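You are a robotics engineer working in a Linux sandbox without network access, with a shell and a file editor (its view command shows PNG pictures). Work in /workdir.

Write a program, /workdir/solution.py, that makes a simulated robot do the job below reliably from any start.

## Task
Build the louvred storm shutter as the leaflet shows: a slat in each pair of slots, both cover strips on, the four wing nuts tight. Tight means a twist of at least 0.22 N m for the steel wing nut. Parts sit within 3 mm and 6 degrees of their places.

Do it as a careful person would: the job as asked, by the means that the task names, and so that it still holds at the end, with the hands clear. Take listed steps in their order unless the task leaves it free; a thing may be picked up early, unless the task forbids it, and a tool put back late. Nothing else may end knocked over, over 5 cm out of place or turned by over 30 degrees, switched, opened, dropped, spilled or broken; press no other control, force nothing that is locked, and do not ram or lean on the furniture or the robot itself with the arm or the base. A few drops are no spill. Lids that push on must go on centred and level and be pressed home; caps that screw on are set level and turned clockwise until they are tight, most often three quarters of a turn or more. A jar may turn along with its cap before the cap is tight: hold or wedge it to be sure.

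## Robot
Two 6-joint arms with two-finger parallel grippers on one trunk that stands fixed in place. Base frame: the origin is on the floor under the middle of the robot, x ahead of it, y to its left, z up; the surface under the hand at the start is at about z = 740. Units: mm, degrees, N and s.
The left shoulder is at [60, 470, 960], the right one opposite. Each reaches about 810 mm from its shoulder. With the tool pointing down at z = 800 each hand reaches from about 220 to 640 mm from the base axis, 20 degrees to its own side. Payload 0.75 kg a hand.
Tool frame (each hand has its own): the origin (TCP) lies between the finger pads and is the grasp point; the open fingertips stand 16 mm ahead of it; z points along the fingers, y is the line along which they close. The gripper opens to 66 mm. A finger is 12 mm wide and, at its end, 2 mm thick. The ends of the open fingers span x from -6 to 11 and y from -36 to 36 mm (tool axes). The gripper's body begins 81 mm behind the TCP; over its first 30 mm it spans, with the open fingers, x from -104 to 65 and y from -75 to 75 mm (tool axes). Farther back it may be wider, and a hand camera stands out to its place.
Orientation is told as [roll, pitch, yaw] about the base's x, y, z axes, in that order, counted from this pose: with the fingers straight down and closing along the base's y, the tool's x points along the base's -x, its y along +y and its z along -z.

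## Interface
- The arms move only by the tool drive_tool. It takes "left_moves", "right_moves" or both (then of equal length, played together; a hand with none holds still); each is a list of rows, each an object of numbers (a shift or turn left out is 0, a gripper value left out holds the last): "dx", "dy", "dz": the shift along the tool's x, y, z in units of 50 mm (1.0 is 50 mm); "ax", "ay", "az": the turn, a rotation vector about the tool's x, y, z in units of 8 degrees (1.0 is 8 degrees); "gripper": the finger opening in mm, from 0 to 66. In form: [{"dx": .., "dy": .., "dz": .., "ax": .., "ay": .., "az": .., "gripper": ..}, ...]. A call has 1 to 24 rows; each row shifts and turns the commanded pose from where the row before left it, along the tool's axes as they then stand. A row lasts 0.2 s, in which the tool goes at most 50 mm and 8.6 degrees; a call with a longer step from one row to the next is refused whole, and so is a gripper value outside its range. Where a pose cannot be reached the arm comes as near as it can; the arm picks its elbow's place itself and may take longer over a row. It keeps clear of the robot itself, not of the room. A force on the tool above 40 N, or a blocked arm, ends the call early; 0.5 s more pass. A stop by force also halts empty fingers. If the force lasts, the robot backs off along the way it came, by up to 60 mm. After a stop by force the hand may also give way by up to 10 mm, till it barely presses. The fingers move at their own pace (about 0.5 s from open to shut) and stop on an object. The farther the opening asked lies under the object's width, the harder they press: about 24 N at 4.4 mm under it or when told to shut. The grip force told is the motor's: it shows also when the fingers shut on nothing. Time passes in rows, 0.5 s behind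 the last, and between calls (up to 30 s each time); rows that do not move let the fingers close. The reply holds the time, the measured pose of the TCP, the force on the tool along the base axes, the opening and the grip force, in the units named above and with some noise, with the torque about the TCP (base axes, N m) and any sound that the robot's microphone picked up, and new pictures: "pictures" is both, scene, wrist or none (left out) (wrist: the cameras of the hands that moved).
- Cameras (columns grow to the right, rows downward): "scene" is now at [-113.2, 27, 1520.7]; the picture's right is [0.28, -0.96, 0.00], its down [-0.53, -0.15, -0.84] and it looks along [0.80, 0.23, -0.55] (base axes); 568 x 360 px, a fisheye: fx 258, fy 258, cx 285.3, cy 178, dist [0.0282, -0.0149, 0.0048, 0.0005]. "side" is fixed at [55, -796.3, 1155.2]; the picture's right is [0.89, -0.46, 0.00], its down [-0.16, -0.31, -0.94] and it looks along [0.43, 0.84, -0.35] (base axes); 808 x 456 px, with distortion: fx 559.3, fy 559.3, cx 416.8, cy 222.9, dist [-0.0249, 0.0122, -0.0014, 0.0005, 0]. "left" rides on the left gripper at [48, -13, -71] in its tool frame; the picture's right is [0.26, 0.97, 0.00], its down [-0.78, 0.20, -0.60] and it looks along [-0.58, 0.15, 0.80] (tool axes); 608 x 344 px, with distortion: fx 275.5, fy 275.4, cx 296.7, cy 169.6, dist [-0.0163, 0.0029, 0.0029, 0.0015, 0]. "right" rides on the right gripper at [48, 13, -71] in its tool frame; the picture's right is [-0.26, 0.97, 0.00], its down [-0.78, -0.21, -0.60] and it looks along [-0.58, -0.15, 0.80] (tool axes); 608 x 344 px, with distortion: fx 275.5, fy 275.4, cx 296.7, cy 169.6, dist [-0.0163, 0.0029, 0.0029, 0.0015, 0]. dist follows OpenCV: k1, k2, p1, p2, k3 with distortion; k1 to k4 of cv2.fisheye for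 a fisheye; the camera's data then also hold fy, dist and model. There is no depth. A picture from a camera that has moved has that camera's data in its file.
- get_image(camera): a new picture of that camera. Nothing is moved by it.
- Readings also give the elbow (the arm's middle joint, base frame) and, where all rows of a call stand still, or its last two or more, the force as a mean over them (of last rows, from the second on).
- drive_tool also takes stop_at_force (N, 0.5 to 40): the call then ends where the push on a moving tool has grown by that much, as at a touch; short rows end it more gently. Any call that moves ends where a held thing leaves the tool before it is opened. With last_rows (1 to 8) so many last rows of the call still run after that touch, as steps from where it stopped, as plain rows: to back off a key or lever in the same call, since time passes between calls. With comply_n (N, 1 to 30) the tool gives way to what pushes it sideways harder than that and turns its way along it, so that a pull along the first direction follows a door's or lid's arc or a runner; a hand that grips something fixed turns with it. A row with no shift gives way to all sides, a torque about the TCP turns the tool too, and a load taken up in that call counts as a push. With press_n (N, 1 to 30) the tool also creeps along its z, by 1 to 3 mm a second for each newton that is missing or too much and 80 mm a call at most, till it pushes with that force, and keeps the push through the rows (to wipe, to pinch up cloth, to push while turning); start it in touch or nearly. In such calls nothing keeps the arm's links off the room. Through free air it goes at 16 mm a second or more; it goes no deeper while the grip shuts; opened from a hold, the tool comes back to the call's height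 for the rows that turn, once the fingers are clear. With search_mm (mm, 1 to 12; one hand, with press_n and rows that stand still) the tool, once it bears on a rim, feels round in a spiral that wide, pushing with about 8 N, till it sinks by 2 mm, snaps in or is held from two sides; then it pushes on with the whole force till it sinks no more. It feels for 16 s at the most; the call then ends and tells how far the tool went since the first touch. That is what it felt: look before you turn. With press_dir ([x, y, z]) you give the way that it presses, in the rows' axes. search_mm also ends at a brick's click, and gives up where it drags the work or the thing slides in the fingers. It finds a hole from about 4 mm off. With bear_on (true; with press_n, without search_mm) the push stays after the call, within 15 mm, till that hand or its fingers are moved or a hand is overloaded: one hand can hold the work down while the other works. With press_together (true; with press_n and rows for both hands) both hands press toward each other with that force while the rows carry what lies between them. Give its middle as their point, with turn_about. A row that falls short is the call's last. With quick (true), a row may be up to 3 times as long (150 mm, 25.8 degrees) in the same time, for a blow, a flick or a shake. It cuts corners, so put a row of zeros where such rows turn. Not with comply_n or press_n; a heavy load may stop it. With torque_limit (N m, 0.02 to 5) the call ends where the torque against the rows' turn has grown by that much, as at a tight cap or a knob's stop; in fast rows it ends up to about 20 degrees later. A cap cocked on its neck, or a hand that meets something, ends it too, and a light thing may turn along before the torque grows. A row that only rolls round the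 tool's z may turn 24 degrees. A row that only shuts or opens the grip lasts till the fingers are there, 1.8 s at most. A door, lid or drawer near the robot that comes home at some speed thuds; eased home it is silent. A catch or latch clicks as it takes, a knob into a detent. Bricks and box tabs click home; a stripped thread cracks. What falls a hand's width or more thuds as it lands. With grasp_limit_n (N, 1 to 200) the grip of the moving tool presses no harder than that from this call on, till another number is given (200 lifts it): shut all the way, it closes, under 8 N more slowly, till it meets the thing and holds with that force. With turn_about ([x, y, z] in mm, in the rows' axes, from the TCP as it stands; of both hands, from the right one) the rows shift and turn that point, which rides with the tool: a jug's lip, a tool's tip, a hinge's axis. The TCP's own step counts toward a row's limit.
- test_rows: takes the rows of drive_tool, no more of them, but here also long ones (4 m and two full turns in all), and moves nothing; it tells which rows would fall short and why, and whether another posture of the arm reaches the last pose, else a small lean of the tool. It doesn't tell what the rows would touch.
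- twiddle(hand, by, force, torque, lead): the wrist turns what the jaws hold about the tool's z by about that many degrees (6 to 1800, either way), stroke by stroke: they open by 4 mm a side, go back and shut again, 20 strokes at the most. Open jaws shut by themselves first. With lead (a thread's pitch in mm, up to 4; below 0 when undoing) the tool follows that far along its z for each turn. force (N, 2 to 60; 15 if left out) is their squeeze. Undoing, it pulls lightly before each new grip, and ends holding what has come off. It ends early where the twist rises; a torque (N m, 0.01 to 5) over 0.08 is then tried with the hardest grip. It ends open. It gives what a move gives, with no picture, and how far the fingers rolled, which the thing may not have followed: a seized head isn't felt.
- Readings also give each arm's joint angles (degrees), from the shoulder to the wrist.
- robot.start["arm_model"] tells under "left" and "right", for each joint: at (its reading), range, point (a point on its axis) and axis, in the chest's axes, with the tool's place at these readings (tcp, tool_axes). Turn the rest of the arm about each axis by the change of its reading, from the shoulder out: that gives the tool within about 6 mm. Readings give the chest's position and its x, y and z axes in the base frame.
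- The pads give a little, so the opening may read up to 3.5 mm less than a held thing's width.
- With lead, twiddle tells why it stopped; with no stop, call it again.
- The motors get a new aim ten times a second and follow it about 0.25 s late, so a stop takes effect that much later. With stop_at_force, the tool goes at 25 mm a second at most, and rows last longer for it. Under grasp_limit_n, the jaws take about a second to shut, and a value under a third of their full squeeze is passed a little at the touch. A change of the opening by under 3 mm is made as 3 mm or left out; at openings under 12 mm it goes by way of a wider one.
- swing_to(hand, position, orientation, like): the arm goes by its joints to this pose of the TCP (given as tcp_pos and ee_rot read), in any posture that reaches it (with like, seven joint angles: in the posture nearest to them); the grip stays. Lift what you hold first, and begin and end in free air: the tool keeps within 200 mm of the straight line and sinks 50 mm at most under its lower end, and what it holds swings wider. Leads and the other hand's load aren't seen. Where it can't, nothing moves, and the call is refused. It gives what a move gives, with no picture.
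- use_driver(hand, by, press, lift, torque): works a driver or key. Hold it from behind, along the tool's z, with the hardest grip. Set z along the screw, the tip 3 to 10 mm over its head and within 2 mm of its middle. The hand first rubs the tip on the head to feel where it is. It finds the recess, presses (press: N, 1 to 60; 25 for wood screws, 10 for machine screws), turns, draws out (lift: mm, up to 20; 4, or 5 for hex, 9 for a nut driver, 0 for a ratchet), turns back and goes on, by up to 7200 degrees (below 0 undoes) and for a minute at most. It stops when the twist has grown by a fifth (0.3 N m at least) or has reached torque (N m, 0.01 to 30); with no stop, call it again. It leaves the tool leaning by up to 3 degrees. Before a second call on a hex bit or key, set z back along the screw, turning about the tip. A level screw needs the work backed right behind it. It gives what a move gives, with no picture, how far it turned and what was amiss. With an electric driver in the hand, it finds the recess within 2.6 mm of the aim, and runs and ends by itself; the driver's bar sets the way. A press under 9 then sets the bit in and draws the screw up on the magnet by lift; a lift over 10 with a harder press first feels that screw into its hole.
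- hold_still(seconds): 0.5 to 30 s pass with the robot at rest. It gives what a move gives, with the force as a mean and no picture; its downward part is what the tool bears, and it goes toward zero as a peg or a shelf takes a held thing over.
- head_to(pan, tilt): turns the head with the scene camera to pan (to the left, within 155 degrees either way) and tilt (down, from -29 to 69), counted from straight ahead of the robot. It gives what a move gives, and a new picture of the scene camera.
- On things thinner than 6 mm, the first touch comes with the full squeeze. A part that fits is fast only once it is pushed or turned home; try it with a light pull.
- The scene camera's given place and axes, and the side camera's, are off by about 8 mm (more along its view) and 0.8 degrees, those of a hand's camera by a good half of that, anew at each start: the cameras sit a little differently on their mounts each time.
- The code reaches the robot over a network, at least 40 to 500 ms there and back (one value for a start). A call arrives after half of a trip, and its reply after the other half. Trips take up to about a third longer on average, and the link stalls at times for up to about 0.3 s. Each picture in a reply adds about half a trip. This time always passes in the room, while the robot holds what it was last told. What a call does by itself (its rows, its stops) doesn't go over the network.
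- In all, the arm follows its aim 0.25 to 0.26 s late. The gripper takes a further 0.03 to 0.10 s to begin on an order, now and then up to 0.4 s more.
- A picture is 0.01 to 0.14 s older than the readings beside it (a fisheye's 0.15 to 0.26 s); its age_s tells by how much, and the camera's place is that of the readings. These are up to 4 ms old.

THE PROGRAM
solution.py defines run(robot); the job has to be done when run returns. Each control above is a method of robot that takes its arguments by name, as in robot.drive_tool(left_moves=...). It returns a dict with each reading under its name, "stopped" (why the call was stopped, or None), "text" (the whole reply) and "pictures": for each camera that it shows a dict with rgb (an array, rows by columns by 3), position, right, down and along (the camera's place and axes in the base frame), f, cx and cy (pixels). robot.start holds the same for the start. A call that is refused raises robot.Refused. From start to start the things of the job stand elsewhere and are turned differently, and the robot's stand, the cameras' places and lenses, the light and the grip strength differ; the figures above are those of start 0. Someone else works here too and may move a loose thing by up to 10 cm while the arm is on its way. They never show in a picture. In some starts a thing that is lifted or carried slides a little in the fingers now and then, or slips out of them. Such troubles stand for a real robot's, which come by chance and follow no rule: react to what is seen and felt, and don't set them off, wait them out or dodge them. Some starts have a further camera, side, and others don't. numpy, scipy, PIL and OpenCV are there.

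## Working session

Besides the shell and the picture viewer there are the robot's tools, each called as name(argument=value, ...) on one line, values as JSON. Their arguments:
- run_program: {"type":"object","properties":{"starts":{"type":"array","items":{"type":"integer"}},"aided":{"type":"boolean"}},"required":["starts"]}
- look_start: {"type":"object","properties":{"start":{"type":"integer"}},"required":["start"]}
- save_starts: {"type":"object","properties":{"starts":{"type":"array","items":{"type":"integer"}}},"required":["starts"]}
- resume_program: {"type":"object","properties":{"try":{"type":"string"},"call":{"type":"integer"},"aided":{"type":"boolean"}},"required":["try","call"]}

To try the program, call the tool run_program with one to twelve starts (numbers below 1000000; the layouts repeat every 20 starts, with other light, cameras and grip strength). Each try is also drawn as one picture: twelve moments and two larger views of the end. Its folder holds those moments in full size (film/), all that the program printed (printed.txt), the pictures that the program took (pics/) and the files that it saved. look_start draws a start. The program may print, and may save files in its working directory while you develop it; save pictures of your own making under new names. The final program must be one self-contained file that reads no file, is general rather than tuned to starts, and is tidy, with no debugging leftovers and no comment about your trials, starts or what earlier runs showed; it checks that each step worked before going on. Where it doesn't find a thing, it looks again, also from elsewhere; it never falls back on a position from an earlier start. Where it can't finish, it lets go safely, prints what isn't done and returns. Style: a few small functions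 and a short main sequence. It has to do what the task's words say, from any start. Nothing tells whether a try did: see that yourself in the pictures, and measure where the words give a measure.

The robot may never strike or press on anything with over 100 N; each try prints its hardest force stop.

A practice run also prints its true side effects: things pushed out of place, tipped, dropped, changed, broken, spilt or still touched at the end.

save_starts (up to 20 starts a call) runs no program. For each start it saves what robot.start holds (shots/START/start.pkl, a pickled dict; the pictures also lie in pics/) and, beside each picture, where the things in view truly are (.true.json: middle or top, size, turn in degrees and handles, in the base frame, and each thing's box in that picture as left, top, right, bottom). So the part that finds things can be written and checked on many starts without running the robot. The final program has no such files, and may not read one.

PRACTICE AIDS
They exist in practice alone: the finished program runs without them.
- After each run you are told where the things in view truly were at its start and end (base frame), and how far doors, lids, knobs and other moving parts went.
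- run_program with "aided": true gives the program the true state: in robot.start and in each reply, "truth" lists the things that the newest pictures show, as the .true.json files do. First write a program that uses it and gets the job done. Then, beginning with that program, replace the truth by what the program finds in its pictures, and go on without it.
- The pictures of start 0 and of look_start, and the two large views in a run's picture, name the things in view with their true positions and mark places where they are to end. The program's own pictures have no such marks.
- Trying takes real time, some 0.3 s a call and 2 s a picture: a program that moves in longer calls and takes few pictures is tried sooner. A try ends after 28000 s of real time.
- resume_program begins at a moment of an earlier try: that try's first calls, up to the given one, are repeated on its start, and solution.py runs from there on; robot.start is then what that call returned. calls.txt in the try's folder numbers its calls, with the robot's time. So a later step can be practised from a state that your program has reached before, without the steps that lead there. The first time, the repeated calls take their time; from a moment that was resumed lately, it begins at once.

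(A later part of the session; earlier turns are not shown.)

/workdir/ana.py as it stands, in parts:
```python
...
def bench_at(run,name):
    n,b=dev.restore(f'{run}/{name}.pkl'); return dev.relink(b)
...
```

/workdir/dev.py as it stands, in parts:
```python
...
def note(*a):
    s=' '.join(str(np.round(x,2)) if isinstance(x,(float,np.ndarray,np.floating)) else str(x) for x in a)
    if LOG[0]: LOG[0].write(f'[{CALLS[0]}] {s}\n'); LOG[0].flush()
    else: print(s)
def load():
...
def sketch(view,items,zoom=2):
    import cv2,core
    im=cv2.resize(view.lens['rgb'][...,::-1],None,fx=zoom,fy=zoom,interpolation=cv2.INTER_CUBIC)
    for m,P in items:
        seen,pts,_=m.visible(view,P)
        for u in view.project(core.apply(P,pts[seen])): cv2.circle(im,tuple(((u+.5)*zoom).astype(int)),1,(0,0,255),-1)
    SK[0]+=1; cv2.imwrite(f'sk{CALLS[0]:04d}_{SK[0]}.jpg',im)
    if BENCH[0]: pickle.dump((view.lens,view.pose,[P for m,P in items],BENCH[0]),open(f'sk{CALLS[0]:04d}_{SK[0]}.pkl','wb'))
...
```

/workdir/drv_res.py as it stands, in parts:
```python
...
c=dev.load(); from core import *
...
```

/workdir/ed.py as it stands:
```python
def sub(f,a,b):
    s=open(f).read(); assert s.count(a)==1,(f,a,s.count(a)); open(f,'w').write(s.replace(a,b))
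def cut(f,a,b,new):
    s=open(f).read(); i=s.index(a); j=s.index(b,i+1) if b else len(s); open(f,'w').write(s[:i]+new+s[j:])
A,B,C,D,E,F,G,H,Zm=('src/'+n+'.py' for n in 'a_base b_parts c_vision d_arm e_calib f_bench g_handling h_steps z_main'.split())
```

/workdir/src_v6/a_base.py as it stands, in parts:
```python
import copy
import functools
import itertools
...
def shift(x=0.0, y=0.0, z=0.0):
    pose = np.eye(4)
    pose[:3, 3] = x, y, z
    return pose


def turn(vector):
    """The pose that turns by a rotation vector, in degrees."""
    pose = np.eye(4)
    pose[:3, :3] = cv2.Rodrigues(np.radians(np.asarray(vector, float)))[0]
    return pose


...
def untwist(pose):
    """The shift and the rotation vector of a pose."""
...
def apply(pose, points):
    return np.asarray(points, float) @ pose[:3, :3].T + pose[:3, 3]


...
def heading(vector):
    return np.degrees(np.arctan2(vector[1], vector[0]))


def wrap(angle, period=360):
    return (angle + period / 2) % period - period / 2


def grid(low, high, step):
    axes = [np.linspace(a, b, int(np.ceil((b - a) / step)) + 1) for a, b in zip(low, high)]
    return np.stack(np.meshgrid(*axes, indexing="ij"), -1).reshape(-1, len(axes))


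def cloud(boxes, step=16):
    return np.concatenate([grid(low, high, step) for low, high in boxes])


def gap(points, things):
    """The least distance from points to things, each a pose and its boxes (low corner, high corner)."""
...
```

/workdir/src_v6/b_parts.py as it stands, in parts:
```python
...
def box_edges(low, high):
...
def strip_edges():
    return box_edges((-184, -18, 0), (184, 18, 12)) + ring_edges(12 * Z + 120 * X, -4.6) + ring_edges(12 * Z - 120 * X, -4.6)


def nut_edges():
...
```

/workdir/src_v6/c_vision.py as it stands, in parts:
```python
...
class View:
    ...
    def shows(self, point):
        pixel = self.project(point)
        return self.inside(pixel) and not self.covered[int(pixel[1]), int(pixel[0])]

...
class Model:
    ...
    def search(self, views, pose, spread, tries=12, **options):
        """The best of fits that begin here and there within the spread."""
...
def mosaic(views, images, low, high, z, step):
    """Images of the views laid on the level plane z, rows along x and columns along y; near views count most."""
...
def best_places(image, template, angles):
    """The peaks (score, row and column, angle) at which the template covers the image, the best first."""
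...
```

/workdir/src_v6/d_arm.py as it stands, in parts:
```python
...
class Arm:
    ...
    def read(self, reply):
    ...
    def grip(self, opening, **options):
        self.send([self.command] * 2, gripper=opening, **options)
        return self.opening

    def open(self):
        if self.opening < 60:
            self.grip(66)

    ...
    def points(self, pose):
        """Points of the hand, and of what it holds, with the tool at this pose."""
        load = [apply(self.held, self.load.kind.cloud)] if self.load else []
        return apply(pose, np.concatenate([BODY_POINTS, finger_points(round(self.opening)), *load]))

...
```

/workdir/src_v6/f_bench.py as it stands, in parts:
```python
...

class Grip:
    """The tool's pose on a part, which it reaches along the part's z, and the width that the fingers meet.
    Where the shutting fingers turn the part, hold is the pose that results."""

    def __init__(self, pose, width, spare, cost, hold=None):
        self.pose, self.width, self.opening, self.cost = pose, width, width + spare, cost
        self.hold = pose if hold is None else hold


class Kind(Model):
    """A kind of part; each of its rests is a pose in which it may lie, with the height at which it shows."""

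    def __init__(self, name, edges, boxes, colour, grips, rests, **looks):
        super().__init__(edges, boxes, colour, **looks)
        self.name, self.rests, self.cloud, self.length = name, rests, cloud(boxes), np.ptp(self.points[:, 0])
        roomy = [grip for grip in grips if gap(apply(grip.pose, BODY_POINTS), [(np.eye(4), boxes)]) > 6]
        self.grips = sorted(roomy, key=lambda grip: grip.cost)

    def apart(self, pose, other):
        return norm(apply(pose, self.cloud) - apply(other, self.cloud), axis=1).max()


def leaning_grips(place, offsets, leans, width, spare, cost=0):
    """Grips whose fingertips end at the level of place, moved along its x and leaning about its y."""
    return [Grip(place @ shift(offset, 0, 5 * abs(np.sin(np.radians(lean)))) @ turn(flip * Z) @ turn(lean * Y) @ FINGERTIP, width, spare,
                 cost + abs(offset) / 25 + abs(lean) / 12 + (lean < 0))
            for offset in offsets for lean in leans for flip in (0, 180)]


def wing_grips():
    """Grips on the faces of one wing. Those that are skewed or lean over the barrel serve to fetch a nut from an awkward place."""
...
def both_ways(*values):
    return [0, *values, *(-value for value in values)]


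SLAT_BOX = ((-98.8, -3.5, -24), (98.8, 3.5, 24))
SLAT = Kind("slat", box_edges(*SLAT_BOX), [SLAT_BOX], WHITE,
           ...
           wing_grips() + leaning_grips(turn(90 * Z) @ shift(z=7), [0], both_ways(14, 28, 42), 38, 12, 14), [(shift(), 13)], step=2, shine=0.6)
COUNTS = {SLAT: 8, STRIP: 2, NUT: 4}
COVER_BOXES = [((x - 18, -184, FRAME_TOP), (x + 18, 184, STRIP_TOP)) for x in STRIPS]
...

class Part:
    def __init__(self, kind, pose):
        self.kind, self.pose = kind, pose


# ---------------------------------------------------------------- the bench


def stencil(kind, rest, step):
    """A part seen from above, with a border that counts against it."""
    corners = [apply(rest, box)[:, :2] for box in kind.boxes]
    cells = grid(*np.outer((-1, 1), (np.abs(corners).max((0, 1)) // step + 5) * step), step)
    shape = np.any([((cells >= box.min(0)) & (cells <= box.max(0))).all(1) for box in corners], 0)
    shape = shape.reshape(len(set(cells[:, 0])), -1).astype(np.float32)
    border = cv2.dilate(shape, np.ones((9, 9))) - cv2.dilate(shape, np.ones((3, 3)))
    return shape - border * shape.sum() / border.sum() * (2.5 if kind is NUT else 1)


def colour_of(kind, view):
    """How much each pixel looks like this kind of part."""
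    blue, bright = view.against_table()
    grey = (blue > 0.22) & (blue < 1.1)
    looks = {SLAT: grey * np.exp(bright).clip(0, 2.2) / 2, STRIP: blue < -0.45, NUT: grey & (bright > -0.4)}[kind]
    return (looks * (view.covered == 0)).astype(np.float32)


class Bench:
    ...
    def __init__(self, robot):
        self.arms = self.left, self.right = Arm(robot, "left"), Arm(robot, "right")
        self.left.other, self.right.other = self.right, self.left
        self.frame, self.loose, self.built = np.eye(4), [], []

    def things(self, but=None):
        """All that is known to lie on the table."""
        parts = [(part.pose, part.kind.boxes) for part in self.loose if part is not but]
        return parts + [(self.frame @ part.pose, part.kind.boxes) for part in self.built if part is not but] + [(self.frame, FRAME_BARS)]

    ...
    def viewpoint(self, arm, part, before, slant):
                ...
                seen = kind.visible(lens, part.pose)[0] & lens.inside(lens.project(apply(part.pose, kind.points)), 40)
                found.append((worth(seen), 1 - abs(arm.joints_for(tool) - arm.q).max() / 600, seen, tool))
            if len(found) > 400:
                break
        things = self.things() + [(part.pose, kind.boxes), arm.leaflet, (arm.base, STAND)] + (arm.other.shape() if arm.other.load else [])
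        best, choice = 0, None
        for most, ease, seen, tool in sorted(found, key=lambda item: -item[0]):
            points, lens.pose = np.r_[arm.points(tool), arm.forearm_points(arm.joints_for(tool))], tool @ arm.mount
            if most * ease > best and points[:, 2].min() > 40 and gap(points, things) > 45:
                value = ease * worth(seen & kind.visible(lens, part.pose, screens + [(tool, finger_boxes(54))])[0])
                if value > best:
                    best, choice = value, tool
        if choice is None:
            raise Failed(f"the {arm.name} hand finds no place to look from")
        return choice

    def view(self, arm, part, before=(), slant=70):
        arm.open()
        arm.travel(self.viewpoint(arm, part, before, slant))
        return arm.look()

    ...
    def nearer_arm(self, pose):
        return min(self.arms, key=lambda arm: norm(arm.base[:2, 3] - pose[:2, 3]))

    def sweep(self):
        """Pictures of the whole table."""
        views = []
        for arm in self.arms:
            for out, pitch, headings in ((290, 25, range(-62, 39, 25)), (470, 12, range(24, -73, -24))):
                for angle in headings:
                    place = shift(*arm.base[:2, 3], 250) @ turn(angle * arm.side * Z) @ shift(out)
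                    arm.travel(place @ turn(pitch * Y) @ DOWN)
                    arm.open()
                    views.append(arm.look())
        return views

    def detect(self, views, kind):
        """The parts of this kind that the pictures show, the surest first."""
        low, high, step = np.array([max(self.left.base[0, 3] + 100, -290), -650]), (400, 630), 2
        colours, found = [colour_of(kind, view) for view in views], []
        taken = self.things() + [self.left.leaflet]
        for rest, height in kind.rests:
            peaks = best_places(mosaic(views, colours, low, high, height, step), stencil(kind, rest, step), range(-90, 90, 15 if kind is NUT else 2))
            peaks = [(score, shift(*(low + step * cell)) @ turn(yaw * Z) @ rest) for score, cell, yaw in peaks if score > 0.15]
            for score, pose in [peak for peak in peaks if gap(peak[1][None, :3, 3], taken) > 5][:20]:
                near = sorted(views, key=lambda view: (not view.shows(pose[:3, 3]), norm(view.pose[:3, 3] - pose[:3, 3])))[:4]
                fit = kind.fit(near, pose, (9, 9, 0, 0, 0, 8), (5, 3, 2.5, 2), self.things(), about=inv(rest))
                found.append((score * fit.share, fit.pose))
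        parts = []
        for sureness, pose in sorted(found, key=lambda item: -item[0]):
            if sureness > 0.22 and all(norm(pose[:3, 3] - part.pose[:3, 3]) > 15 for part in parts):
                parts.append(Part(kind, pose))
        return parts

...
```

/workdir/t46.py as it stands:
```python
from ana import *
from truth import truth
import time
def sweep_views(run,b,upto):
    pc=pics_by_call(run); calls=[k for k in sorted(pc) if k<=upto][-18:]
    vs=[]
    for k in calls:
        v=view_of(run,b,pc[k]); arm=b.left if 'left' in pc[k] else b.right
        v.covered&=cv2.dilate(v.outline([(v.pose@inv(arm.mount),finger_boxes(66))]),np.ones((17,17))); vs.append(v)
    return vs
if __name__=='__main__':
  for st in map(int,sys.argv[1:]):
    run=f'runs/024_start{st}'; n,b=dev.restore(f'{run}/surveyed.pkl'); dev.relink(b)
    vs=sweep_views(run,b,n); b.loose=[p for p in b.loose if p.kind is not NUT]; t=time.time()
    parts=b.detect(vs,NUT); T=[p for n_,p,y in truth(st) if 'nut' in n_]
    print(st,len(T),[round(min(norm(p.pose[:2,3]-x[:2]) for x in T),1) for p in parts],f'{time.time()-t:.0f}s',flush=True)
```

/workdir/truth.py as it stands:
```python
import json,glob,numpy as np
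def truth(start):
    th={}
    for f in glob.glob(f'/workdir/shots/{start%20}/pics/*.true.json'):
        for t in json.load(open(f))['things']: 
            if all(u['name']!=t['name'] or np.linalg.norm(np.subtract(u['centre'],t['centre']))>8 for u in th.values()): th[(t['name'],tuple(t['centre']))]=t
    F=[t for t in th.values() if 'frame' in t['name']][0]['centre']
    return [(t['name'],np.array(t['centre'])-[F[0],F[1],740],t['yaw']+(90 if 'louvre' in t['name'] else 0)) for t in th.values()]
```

View /workdir/v/a.png

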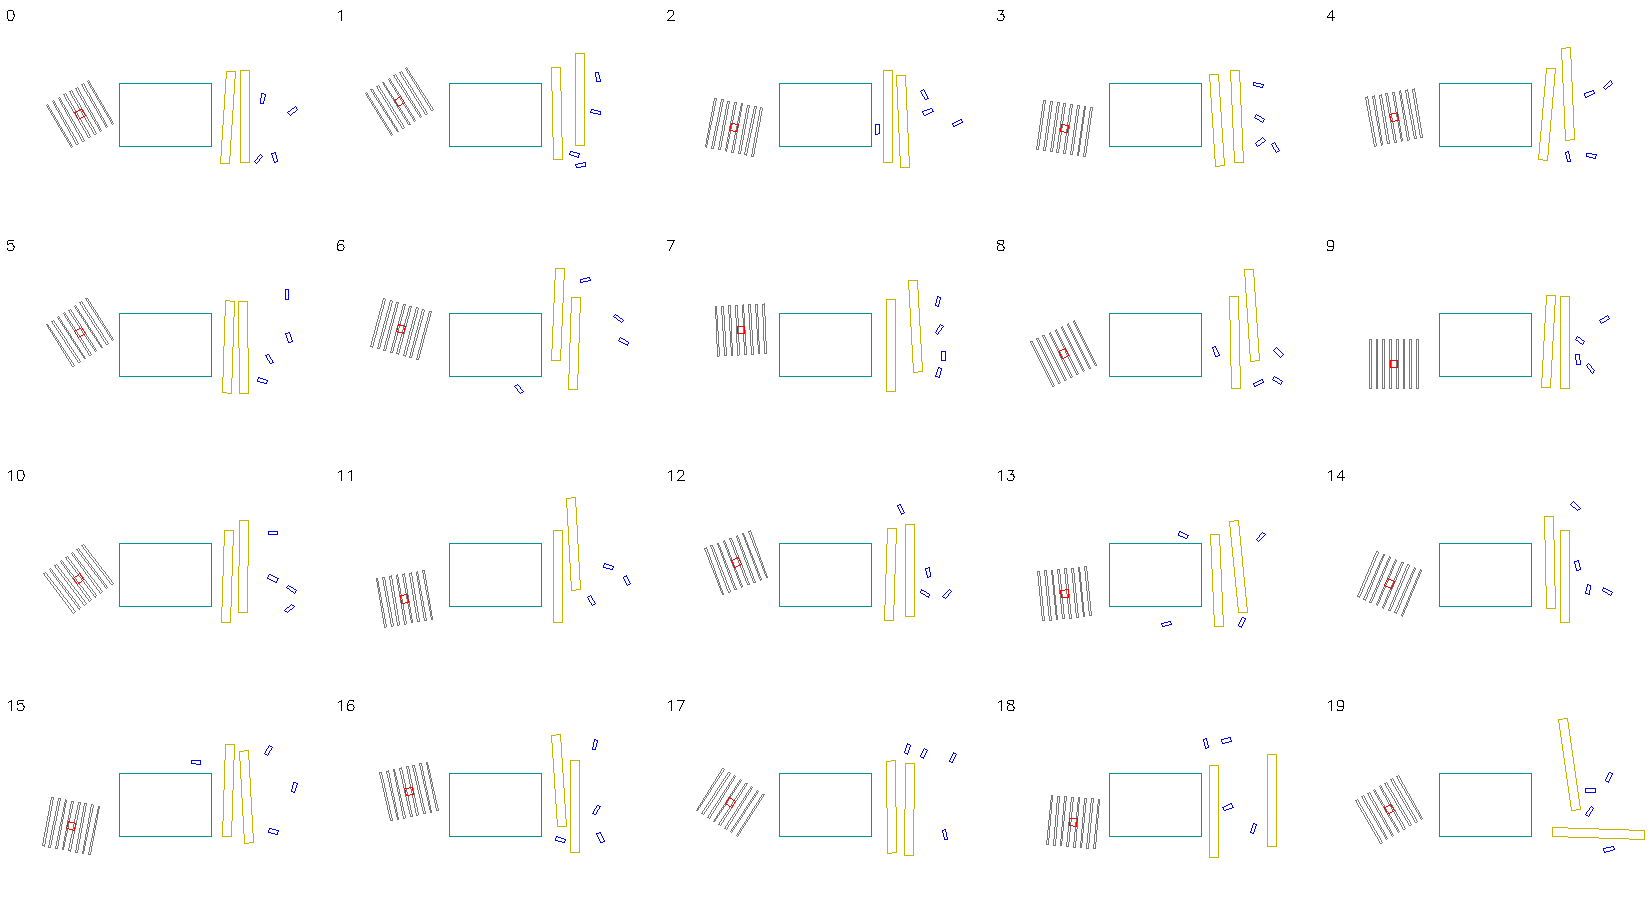

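```bash
cd /workdir && cat > e1.py <<'E'
from ed import *
cut(F,'class Grip:','def leaning_grips','''class Grip:
    """The tool's pose on a part, the side of the part from which it comes, and the width that the fingers meet.
    Where the shutting fingers turn the part, hold is the pose that results."""

    def __init__(self, pose, width, spare, cost, hold=None):
        self.pose, self.width, self.opening, self.cost = pose, width, width + spare, cost
        self.hold = pose if hold is None else hold
        self.side = Y if abs(pose[2, 1]) > 0.7 else Z


class Kind(Model):
    """A kind of part. Its rests are the poses in which it may lie, the usual one first; its twins are the turns that leave it the same."""

    def __init__(self, name, edges, boxes, colour, grips, rests, twins, **looks):
        super().__init__(edges, boxes, colour, **looks)
        self.name, self.rests, self.twins = name, rests, [np.eye(4), *twins]
        self.cloud, self.length = cloud(boxes), np.ptp(self.points[:, 0])
        roomy = [grip for grip in grips if gap(apply(grip.pose, BODY_POINTS), [(np.eye(4), boxes)]) > 6]
        self.grips = sorted(roomy, key=lambda grip: grip.cost)

    def apart(self, pose, other):
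        return norm(apply(pose, self.cloud) - apply(other, self.cloud), axis=1).max()


''')
cut(F,'SLAT_BOX =','COUNTS =','''def raised_by(heights, *poses):
    return [shift(z=height) @ pose for height in heights for pose in poses]


# The grips FROM_THE_SIDE serve to take up a part that has fallen ON_ITS_SIDE.
ON_ITS_SIDE, FROM_THE_SIDE = turn(90 * X), turn(-90 * X)
HALF_TURNS = [turn(180 * axis) for axis in (X, Y, Z)]
SLAT_BOX, STRIP_BOX = ((-98.8, -3.5, -24), (98.8, 3.5, 24)), ((-184, -18, 0), (184, 18, 12))
SLAT = Kind("slat", box_edges(*SLAT_BOX), [SLAT_BOX], WHITE,
            leaning_grips(shift(z=7), both_ways(20, 40, 60, 75), both_ways(10, 20, 30, 38), 7, 10)
            + leaning_grips(shift(y=-2.5) @ FROM_THE_SIDE, both_ways(30, 60, 80), both_ways(12, 24, 36), 48, 12, 20),
            [shift(z=32), *raised_by((3.5, 25.5, 46.5, 59.5), ON_ITS_SIDE)], HALF_TURNS, step=3, radius=1.6)
STRIP = Kind("cover strip", strip_edges(), [STRIP_BOX], YELLOW,
             leaning_grips(shift(z=2.5), both_ways(25, 50, 75), both_ways(12, 24, 33, 41), 36, 12)
             + leaning_grips(shift(0, 2, 6) @ FROM_THE_SIDE, both_ways(30, 60), both_ways(18, 36), 12, 12, 20),
             [*raised_by((0, 12, FRAME_TOP, 60), shift()), shift(0, 6, 18) @ ON_ITS_SIDE], [shift(z=6) @ half @ shift(z=-6) for half in HALF_TURNS])
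NUT = Kind("wing nut", nut_edges(), NUT_BOXES, STEEL,
           wing_grips() + leaning_grips(turn(90 * Z) @ shift(z=7), [0], both_ways(14, 28, 42), 38, 12, 14)
           + leaning_grips(shift(0, -1.5, 6) @ FROM_THE_SIDE, [0], both_ways(13, 26, 39, 50), 12, 16, 20),
           raised_by((0, FRAME_TOP, STRIP_TOP), shift(), *(shift(z=7.5) @ turn(yaw * Z) @ turn(100 * X) @ shift(z=-10) for yaw in (0, 180))),
           HALF_TURNS[2:], step=2, shine=0.6)
''')
cut(F,'class Part:','# ---------------------------------------------------------------- the bench','''class Part:
    def __init__(self, kind, pose):
        self.kind, self.pose = kind, pose

    @property
    def up(self):
        """The side of a loose part that is uppermost."""
        return Z if self.pose[2, 2] > self.pose[2, 1] else Y

    @property
    def astray(self):
        """Whether a loose part lies otherwise than it usually does."""
        return not np.allclose(self.pose[2], self.kind.rests[0][2], atol=0.1)

    @property
    def level(self):
        """The world's axes at the part's origin, seen from the part."""
        return inv(self.pose) @ shift(*self.pose[:3, 3])


''')
sub(F,'''    corners = [apply(rest, box)[:, :2] for box in kind.boxes]
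''','''    corners = [apply(rest, grid(*box, 400))[:, :2] for box in kind.boxes]
''')
sub(F,"self.frame, self.loose, self.built = np.eye(4), [], []","self.frame, self.loose, self.built, self.whim = np.eye(4), [], [], 0")
sub(F,"points[:, 2].min() > 40 and gap","points[:, 2].min() > 65 and gap")
sub(F,"turn(angle * arm.side * Z) @ shift(out)","turn((angle * arm.side + self.whim * RANDOM.uniform(-1, 1)) * Z) @ shift(out)")
cut(F,'    def detect(self',None,'''    def is_new(self, part):
        """Whether a part would lie where no known thing does."""
        middle = apply(part.pose, [part.kind.cloud.mean(0)])
        twins = [other for other in self.loose if other.kind is part.kind and norm(apply(other.pose, [other.kind.cloud.mean(0)]) - middle) < 12]
        return not twins and gap(middle, self.things() + [self.left.leaflet]) > 2

    def guesses(self, views, kind, rests, spread):
        """Parts that the pictures may show in these rests, the surest first; each comes with its sureness, which is over 1 beyond doubt."""
        low, high, step = np.array([max(self.left.base[0, 3] + 100, -290), -650]), (400, 630), 2
        colours, found = [colour_of(kind, view) for view in views], []
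        for rest in rests:
            image = mosaic(views, colours, low, high, np.percentile(apply(rest, kind.points)[:, 2], 70), step)
            peaks = best_places(image, stencil(kind, rest, step), range(-90, 90, 15 if kind is NUT else 2))
            peaks = [(score, Part(kind, shift(*(low + step * cell)) @ turn(yaw * Z) @ rest)) for score, cell, yaw in peaks[:200] if score > 0.15]
            for score, part in [peak for peak in peaks if self.is_new(peak[1])][:20]:
                place = part.pose[:3, 3]
                near = sorted(views, key=lambda view: (not view.shows(place), norm(view.pose[:3, 3] - place)))[:4]
                fit = kind.fit(near, part.pose, spread, (5, 3, 2.5, 2), self.things(), about=inv(rest) @ shift(z=rest[2, 3]))
                signs = np.array([score / 0.4, fit.share / 0.55, fit.hits / 120])
                found.append((signs.clip(0, 1).prod() * (1 + score * fit.share), Part(kind, fit.pose), signs))
        return sorted(found, key=lambda guess: -guess[0])

    def missing(self, kind):
        return COUNTS[kind] - sum(part.kind is kind for part in self.loose + self.built)

    def inspect(self, rivals):
        """Takes a close look at a place, and adds the part that shows there; each of the rivals is a guess at how it lies."""
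        kind, arm, views = rivals[0].kind, self.nearer_arm(rivals[0].pose), []
        for _ in range(2):
            views.append(self.view(arm, rivals[0], views, 45))
        self.identify(rivals, views)

    def identify(self, rivals, views):
        kind, screens = rivals[0].kind, self.things()
        tilt = 2 + 600 / kind.length
        fits = [kind.search(views, part.pose, (5, 5, 6, 20, tilt, tilt), screens=screens) for part in rivals]
        best = max(fits, key=lambda fit: fit.hits * fit.share)
        pose = max((best.pose @ twin for twin in kind.twins), key=lambda pose: pose[2, 1] + pose[2, 2])
        usual = kind.fit(views, shift(*pose[:2, 3]) @ turn(heading(pose[:2, 0]) * Z) @ kind.rests[0], (2, 2, 0, 0, 0, 2), (5, 3, 2.5), screens)
        part = Part(kind, usual.pose if usual.hits > 0.9 * best.hits and kind.apart(usual.pose, pose) < 6 else pose)
        note("inspect", kind.name, untwist(part.pose), "up", part.pose[2, :3], best.hits, best.share, best.overall, "usual", usual.hits, usual.share, part.astray, self.is_new(part))
        sketch(views[-1], [(kind, part.pose)])
        if best.share > 0.6 and best.hits > 60 and self.is_new(part):
            self.loose.append(part)

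    def survey(self):
        """Finds the loose parts: first those that plainly lie as usual, then, from near by, those that are in doubt or have fallen."""
        views, self.loose = self.sweep(), []
        for kind in COUNTS:
            for sureness, part, _ in self.guesses(views, kind, kind.rests[:1], (9, 9, 0, 0, 0, 8)):
                if sureness > 1.2 and self.missing(kind) and self.is_new(part):
                    self.loose.append(part)
        for kind in filter(self.missing, COUNTS):
            doubtful = [part for _, part, _ in self.guesses(views, kind, kind.rests, (9, 9, 5, 10, 400 / kind.length, 8))]
            for _ in range(6):
                if self.missing(kind) and (doubtful := [part for part in doubtful if self.is_new(part)]):
                    rivals = [part for part in doubtful if norm((part.pose - doubtful[0].pose)[:2, 3]) < 20]
                    doubtful = [part for part in doubtful if part not in rivals]
                    self.inspect(rivals[:5])
''')
E
python e1.py && cat > t59.py <<'E'
# offline survey on saved sweeps
from t46 import *
c.sketch=lambda *a:None
def case(run,k):
    run='runs/'+run; b=bench_at(run,f'presurvey{k}'); b.whim=0
    call=int(re.search(rf'checkpoint survey{k} (\d+)',open(run+'/log.txt').read())[1])
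    return b,sweep_views(run,b,call)
if __name__=='__main__':
  for a in sys.argv[1:]:
    run,k=a.split(':'); b,vs=case(run,k); t=time.time(); print('==',a,'built',len(b.built))
    b.sweep=lambda:vs
    def inspect(rivals):
        p=rivals[0].pose[:3,3]; near=sorted(vs,key=lambda v:(not v.shows(p),norm(v.pose[:3,3]-p)))[:3]
        print('  rivals',len(rivals),rivals[0].kind.name,p.round(),'missing',b.missing(rivals[0].kind)); b.identify(rivals,near)
    b.inspect=inspect
    b.survey(); print('  missing',[b.missing(k) for k in COUNTS],f'{time.time()-t:.0f}s',flush=True)
E
export OMP_NUM_THREADS=1 OPENBLAS_NUM_THREADS=1; (python t59.py 035_start53:1 035_start53:2 035_start54:1 035_start59:0 034_start35:0 035_start57:1 035_start57:2 > o1.txt 2>&1 &  python t59.py 034_start34:3 034_start34:4 034_start26:2 034_start33:3 034_start39:1 034_start20:1 034_start20:2 035_start46:3 > o2.txt 2>&1; wait); cat o1.txt o2.txt
```

```text
== 035_start53:1 built 6
  rivals 5 slat [-71. 360.  25.] missing 1
inspect slat [ -70.64  359.62   24.61   21.98 -115.32 -115.48] up [0. 1. 0.] 345 0.86 0.87 usual 46 0.12 True True
  missing [0, 0, 0] 14s
== 035_start53:2 built 7
  rivals 5 slat [-71. 360.  25.] missing 1
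inspect slat [ -70.6   359.54   24.85   21.89 -115.06 -115.7 ] up [0.   1.   0.01] 305 0.83 0.83 usual 43 0.12 True True
  missing [0, 0, 0] 15s
== 035_start54:1 built 8
  rivals 2 cover strip [ 19. -14.  44.] missing 1
inspect cover strip [ 20.1  -14.27  43.18   0.64  -0.45 -91.44] up [-0.    0.01  1.  ] 760 0.95 0.98 usual 20 0.05 True True
  rivals 4 wing nut [ 277. -364.    0.] missing 1
inspect wing nut [ 276.2  -363.97   -0.     -0.     -0.   -131.79] up [0. 0. 1.] 78 0.78 0.81 usual 76 0.82 False True
  missing [0, 0, 0] 19s
== 035_start59:0 built 0
  rivals 3 wing nut [  56. -422.   -0.] missing 1
inspect wing nut [  56.47 -422.04   -0.      0.      0.    -86.33] up [-0. -0.  1.] 163 0.67 0.69 usual 168 0.6 False True
  missing [0, 0, 0] 13s
== 034_start35:0 built 0
  rivals 5 slat [-85. 362.  32.] missing 3
inspect slat [-85.54 361.69  32.     0.     0.   -10.92] up [-0.  0.  1.] 216 0.86 0.96 usual 216 0.86 False True
  rivals 5 slat [-70. 462.  57.] missing 2
inspect slat [-84.84 459.14 -34.23  71.19  -6.55  -9.41] up [-0.    0.95  0.32] 265 0.51 0.79 usual 44 0.0 True True
  rivals 2 slat [-101.  296.   45.] missing 2
inspect slat [-100.79  296.64   38.55    6.64   75.46  151.38] up [-0.01  0.8   0.6 ] 181 0.63 0.66 usual 64 0.26 True True
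  rivals 2 slat [-96. 326.  45.] missing 1
inspect slat [-100.22  324.06   62.94   10.31  108.5   132.7 ] up [0.   0.98 0.2 ] 221 0.42 0.67 usual 58 0.22 True True
  rivals 3 slat [-90. 395. -10.] missing 1
inspect slat [-87.09 395.05  -5.59   9.95 113.13 128.75] up [-0.01  0.99  0.13] 207 0.38 0.8 usual 71 0.27 True True
  rivals 3 slat [-74. 442.  33.] missing 1
inspect slat [-78.97 443.13  33.7   -0.11   0.64 169.23] up [-0.    0.01  1.  ] 241 0.7 0.99 usual 212 0.6 True True
  missing [0, 0, 0] 20s
== 035_start57:1 built 5
  missing [0, 0, 0] 3s
== 035_start57:2 built 9
  missing [0, 0, 0] 3s
== 034_start34:3 built 11
  rivals 4 wing nut [ -45. -422.    8.] missing 2
inspect wing nut [ -43.49 -421.68    8.63  -17.2  -132.75 -111.25] up [ 0.2   0.96 -0.18] 193 0.76 0.82 usual 85 0.27 True True
  rivals 3 wing nut [ 277. -366.    0.] missing 1
inspect wing nut [ 276.97 -365.22   -0.     -0.     -0.   -135.56] up [0. 0. 1.] 65 0.74 0.75 usual 63 0.68 False True
  missing [0, 0, 0] 12s
== 034_start34:4 built 11
  rivals 4 wing nut [ -44. -422.    7.] missing 3
inspect wing nut [ -43.16 -421.72   10.24  -16.76 -134.95 -105.37] up [ 0.23  0.94 -0.24] 201 0.83 0.85 usual 87 0.32 True True
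  rivals 3 wing nut [ 277. -365.   -0.] missing 2
inspect wing nut [ 276.98 -368.      0.93    1.38  -15.61 -134.48] up [0.06 0.2  0.98] 66 0.73 0.74 usual 58 0.67 True True
  rivals 2 wing nut [-128.   75.   44.] missing 1
inspect wing nut [-130.26   78.5    44.49    5.59    4.68   89.69] up [0.01 0.11 0.99] 128 0.44 0.48 usual 79 0.34 True True
  rivals 5 wing nut [ 222. -361.   54.] missing 1
inspect wing nut [ 223.55 -364.97   54.87   -5.32  -33.18 -138.41] up [0.21 0.38 0.9 ] 72 0.48 0.49 usual 4 0.01 True True
  rivals 3 wing nut [-129.   41.   45.] missing 1
inspect wing nut [-130.51   44.23   43.78    5.69    6.6    89.83] up [-0.01  0.14  0.99] 133 0.44 0.5 usual 65 0.25 True True
  rivals 1 wing nut [ 89. 189.  44.] missing 1
inspect wing nut [  96.76  193.76   41.6   -18.85  -26.92 -169.53] up [0.23 0.29 0.93] 61 0.51 0.54 usual 60 0.37 True True
  missing [0, 0, 1] 17s
== 034_start26:2 built 13
  rivals 3 wing nut [ 260. -361.   -0.] missing 1
inspect wing nut [ 258.71 -363.92   -1.25  -42.    -10.63 -155.18] up [0.51 0.04 0.86] 59 0.69 0.72 usual 55 0.6 True True
  rivals 3 wing nut [-134. -121.   45.] missing 1
inspect wing nut [-134.8  -112.81   47.91   -2.84    3.08   88.02] up [-0.07  0.    1.  ] 113 0.45 0.47 usual 90 0.37 True True
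  rivals 5 wing nut [ 225. -363.   43.] missing 1
inspect wing nut [ 230.5  -374.45   43.46  -41.23  -96.11  -97.18] up [0.76 0.65 0.04] 56 0.78 0.81 usual 10 0.09 True True
  rivals 4 wing nut [-131.  -68.   44.] missing 1
inspect wing nut [-123.67  -77.07   40.78   12.43   -3.71  -82.05] up [-0.09  0.19  0.98] 98 0.47 0.51 usual 42 0.41 True False
  rivals 1 wing nut [-134.  166.   42.] missing 1
inspect wing nut [-131.69  172.12   37.11   -8.89  -38.9   -72.07] up [0.55 0.25 0.8 ] 131 0.46 0.48 usual 81 0.33 True True
  rivals 2 wing nut [ 408. -601.   66.] missing 1
inspect wing nut [ 417.59 -583.2    67.68   88.49 -115.22  -38.21] up [ 0.1   0.66 -0.75] 47 0.69 0.73 usual 7 0.04 True True
  missing [0, 0, 1] 17s
== 034_start33:3 built 13
  missing [0, 0, 0] 4s
== 034_start39:1 built 9
  rivals 2 cover strip [-107.    1.   45.] missing 1
inspect cover strip [-106.54    1.33   43.      1.24   -0.95  -90.23] up [-0.    0.02  1.  ] 559 0.94 0.95 usual 5 0.08 True True
  missing [0, 0, 0] 9s
== 034_start20:1 built 8
  missing [0, 0, 0] 4s
== 034_start20:2 built 9
  missing [0, 0, 0] 4s
== 035_start46:3 built 12
  rivals 3 wing nut [ 261. -358.   10.] missing 2
inspect wing nut [ 263.09 -368.07    8.53   10.68 -120.89  -92.64] up [ 0.28  0.94 -0.19] 61 0.6 0.62 usual 31 0.26 True True
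  rivals 5 wing nut [-129. -106.   42.] missing 2
inspect wing nut [-132.52 -105.56   46.67   -6.73   -8.51 -100.84] up [0.16 0.03 0.99] 95 0.45 0.46 usual 73 0.28 True True
  rivals 3 wing nut [-128.  -27.   40.] missing 2
inspect wing nut [-124.27  -25.96   39.61   11.73  -11.85  -89.33] up [0.   0.26 0.97] 115 0.54 0.6 usual 44 0.29 True False
  rivals 3 wing nut [-128.   41.   41.] missing 2
inspect wing nut [-122.53   38.38   38.69   11.6   -21.9   -88.36] up [0.11 0.36 0.92] 107 0.54 0.55 usual 20 0.4 True False
  rivals 1 wing nut [-128.   -2.   42.] missing 2
inspect wing nut [-128.59   -0.78   42.65    1.42   -4.53  -90.39] up [0.03 0.07 1.  ] 118 0.47 0.51 usual 45 0.25 True True
  rivals 3 wing nut [-132.   21.   41.] missing 2
inspect wing nut [-130.13   22.04   43.59    0.28    2.37   89.85] up [-0.02  0.03  1.  ] 120 0.43 0.5 usual 84 0.3 True True
  missing [0, 0, 2] 18s
```

```bash
cd /workdir && cat > t60.py <<'E'
from t59 import *
for run in sorted(glob.glob(f'runs/{sys.argv[1]}_*')):
    st=int(run.split('start')[1]); b,vs=case(run[5:],0); b.loose=[]; T=truth(st); out=[]
    for kind,key in zip(COUNTS,('louvre','strip','nut')):
        seen=set(); worst=None
        for s,p,signs in b.guesses(vs,kind,kind.rests[:1],(9,9,0,0,0,8)):
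            if not b.is_new(p): continue
            d,y,k=min((norm(p.pose[:2,3]-q[:2]),abs(wrap(heading(p.pose[:2,0])-y,180)),k) for k,(n,q,y) in enumerate(T) if key in n)
            true=d<6 and y<12
            if true and k not in seen:
                seen.add(k); b.loose.append(p)
                if s<1.2: out.append(f'  weak {key} {s:.2f} {signs} {p.pose[:2,3].round()} d{d:.1f}')
            elif s>0.95: out.append(f'  FALSE {key} {s:.2f} {signs} {p.pose[:2,3].round()} d{d:.1f} y{y:.0f}')
        if len(seen)<COUNTS[kind]: out.append(f'  none for {COUNTS[kind]-len(seen)} {key}')
    print(run); print('\n'.join(out),flush=True)
E
export OMP_NUM_THREADS=1 OPENBLAS_NUM_THREADS=1; (python t60.py 034 > o1.txt 2>&1 &  python t60.py 035 > o2.txt 2>&1; wait); cat o1.txt o2.txt | grep -v '^$'
```

```text
runs/034_start20
runs/034_start22
  none for 1 louvre
runs/034_start26
  weak nut 0.72 [1.02 1.3  0.56] [ 259. -361.] d0.8
runs/034_start27
runs/034_start32
runs/034_start33
runs/034_start34
  none for 1 nut
runs/034_start35
  weak louvre 0.97 [2.07 0.73 2.02] [-68. 468.] d1.1
  weak louvre 0.86 [1.38 0.71 2.23] [-87. 362.] d0.4
  weak louvre 0.69 [2.22 0.55 1.81] [-73. 442.] d1.5
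runs/034_start36
runs/034_start37
runs/034_start38
  FALSE louvre 1.11 [0.96 0.98 0.97] [-166.  306.] d96.2 y90
  weak louvre 0.96 [1.97 0.73 2.26] [-61. 419.] d1.7
  weak louvre 0.78 [1.28 0.66 1.2 ] [-72. 313.] d2.0
  weak louvre 0.51 [1.3  0.45 1.28] [-68. 339.] d1.0
  weak louvre 0.22 [1.49 0.2  1.68] [-70. 369.] d5.1
  weak strip 1.14 [1.99 0.84 3.94] [ -21. -234.] d3.1
  FALSE nut 1.33 [1.21 1.26 1.05] [ 260. -283.] d2.5 y13
  none for 1 nut
runs/034_start39
  FALSE nut 1.22 [1.15 0.98 1.4 ] [  56. -421.] d1.9 y21
  none for 1 nut
runs/035_start40
runs/035_start41
runs/035_start42
runs/035_start43
  FALSE louvre 0.98 [0.77 1.67 0.98] [-261.  144.] d228.6 y82
  FALSE louvre 0.98 [1.12 1.01 0.78] [-241.  245.] d173.6 y82
  FALSE louvre 0.96 [0.84 1.62 0.88] [-261.  295.] d193.9 y82
runs/035_start45
runs/035_start46
  none for 1 nut
runs/035_start52
runs/035_start53
runs/035_start54
  weak nut 0.75 [1.33 1.32 0.54] [ 275. -363.] d1.1
runs/035_start57
runs/035_start58
  weak louvre 1.10 [1.35 0.87 1.7 ] [-72. 315.] d2.5
  weak louvre 1.06 [1.38 0.84 1.93] [-73. 288.] d1.0
runs/035_start59
  weak nut 1.06 [0.86 1.2  1.73] [  57. -422.] d1.3
```

```bash
cd /workdir && cat > e2.py <<'E'
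from ed import *
cut(F,'    def is_new(self',None,'''    def has_room(self, part, core=0.5):
        """Whether the core of a part would lie above the table and outside all known things."""
        middle = part.kind.cloud.mean(0)
        points = apply(part.pose, middle + core * (part.kind.points - middle))
        return points[:, 2].min() > 0 and gap(points, self.things() + [self.left.leaflet]) > 0

    def guesses(self, views, kind, rests, spread):
        """Parts that the pictures may show in these rests, the surest first; each comes with its sureness, which is over 1.2 beyond doubt."""
        low, high, step = np.array([max(self.left.base[0, 3] + 100, -290), -650]), (400, 630), 2
        colours, found = [colour_of(kind, view) for view in views], []
        for rest in rests:
            image = mosaic(views, colours, low, high, np.percentile(apply(rest, kind.points)[:, 2], 70), step)
            peaks = best_places(image, stencil(kind, rest, step), range(-90, 90, 15 if kind is NUT else 2))
            peaks = [(score, Part(kind, shift(*(low + step * cell)) @ turn(yaw * Z) @ rest)) for score, cell, yaw in peaks[:150] if score > 0.15]
            for score, part in [peak for peak in peaks if self.has_room(peak[1])][:20]:
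                place = part.pose[:3, 3]
                near = sorted(views, key=lambda view: (not view.shows(place), norm(view.pose[:3, 3] - place)))[:4]
                fit = kind.fit(near, part.pose, spread, (5, 3, 2.5, 2), self.things(), about=part.level)
                signs = np.array([score / 0.4, fit.share / 0.55, fit.hits / 120])
                found.append((signs.clip(0, 1).prod() * (1 + score * fit.share), Part(kind, fit.pose)))
        return sorted(found, key=lambda guess: -guess[0])

    def missing(self, kind):
        return COUNTS[kind] - sum(part.kind is kind for part in self.loose + self.built)

    def inspect(self, rivals):
        """Takes a close look at a place, and adds the part that shows there; each of the rivals is a guess at how it lies."""
        kind, arm, views = rivals[0].kind, self.nearer_arm(rivals[0].pose), []
        for _ in range(2):
            views.append(self.view(arm, rivals[0], views))
        tilt = 2 + 600 / kind.length
        fits = [kind.search(views, part.pose, (5, 5, 6, 20, tilt, tilt), screens=self.things()) for part in rivals]
        best = max(fits, key=lambda fit: fit.hits * fit.share * self.has_room(Part(kind, fit.pose), 0.85))
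        pose = max((best.pose @ twin for twin in kind.twins), key=lambda pose: pose[2, 1] + pose[2, 2])
        usual = kind.fit(views, shift(*pose[:2, 3]) @ turn(heading(pose[:2, 0]) * Z) @ kind.rests[0], (2, 2, 0, 0, 0, 2), (5, 3, 2.5), self.things())
        part = Part(kind, usual.pose if usual.hits > 0.85 * best.hits or kind.apart(usual.pose, pose) < 4 else pose)
        note("inspect", kind.name, part.pose[:3, 3], heading(part.pose[:2, 0]), "up", part.pose[2, :3], best.hits, best.share, best.overall, "usual", usual.hits, usual.share, part.astray, self.has_room(part, 0.85))
        sketch(views[-1], [(kind, part.pose)])
        if best.share > 0.6 and best.hits > 60 and self.has_room(part, 0.85):
            self.loose.append(part)

    def survey(self):
        """Finds the loose parts: first those that plainly lie as usual, then, from near by, those that are in doubt or have fallen."""
        views, self.loose = self.sweep(), []
        for kind in COUNTS:
            for sureness, part in self.guesses(views, kind, kind.rests[:1], (9, 9, 0, 0, 0, 8)):
                if sureness > 1.2 and self.missing(kind) and self.has_room(part):
                    self.loose.append(part)
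        for kind in filter(self.missing, COUNTS):
            doubtful = [part for _, part in self.guesses(views, kind, kind.rests, (9, 9, 5, 5, 5, 8))]
            for _ in range(8):
                if self.missing(kind) and (doubtful := [part for part in doubtful if self.has_room(part)]):
                    rivals = [part for part in doubtful if norm((part.pose - doubtful[0].pose)[:2, 3]) < 16]
                    doubtful = [part for part in doubtful if part not in rivals]
                    with contextlib.suppress(Failed):
                        self.inspect(rivals[:5])
''')
sub(A,'import copy\n','import contextlib\nimport copy\n')
E
python e2.py; grep -n "def gap" -A8 src/a_base.py | head -3; cat > t59.py <<'E'
# offline survey on saved sweeps
from t46 import *
c.sketch=lambda *a:None
def case(run,k):
    run='runs/'+run; b=bench_at(run,f'presurvey{k}'); b.whim=0
    call=int(re.search(rf'checkpoint survey{k} (\d+)',open(run+'/log.txt').read())[1])
    return b,sweep_views(run,b,call)
if __name__=='__main__':
  for a in sys.argv[1:]:
    run,k=a.split(':'); b,vs=case(run,k); t=time.time(); print('==',a,'built',len(b.built))
    b.sweep=lambda:vs
    def view(arm,part,before):
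        p=part.pose[:3,3]; return sorted(vs,key=lambda v:(not v.shows(p),norm(v.pose[:3,3]-p)))[len(before)]
    b.view=view
    b.survey(); print('  missing',[b.missing(k) for k in COUNTS],f'{time.time()-t:.0f}s',flush=True)
    if k=='0':
        T=truth(int(run.split('start')[1])); print('  errors',np.array([min(norm(p.pose[:2,3]-q[:2]) for n,q,y in T if 'holder' not in n) for p in b.loose]).round())
E
python - <<'E'
import sys; sys.path.insert(0,'/workdir')
import dev; c=dev.load(); from core import *
for k in COUNTS: print(k.name,len(k.grips),sum(g.side is Y for g in k.grips),k.cloud.mean(0),len(k.points))
E
```

```text
77:def gap(points, things):
78-    """The least distance from points to things, each a pose and its boxes (low corner, high corner)."""
79-    least = np.inf
slat 256 98 [0. 0. 0.] 336
cover strip 166 50 [0. 0. 6.] 440
wing nut 292 18 [0.   0.   9.62] 178
```

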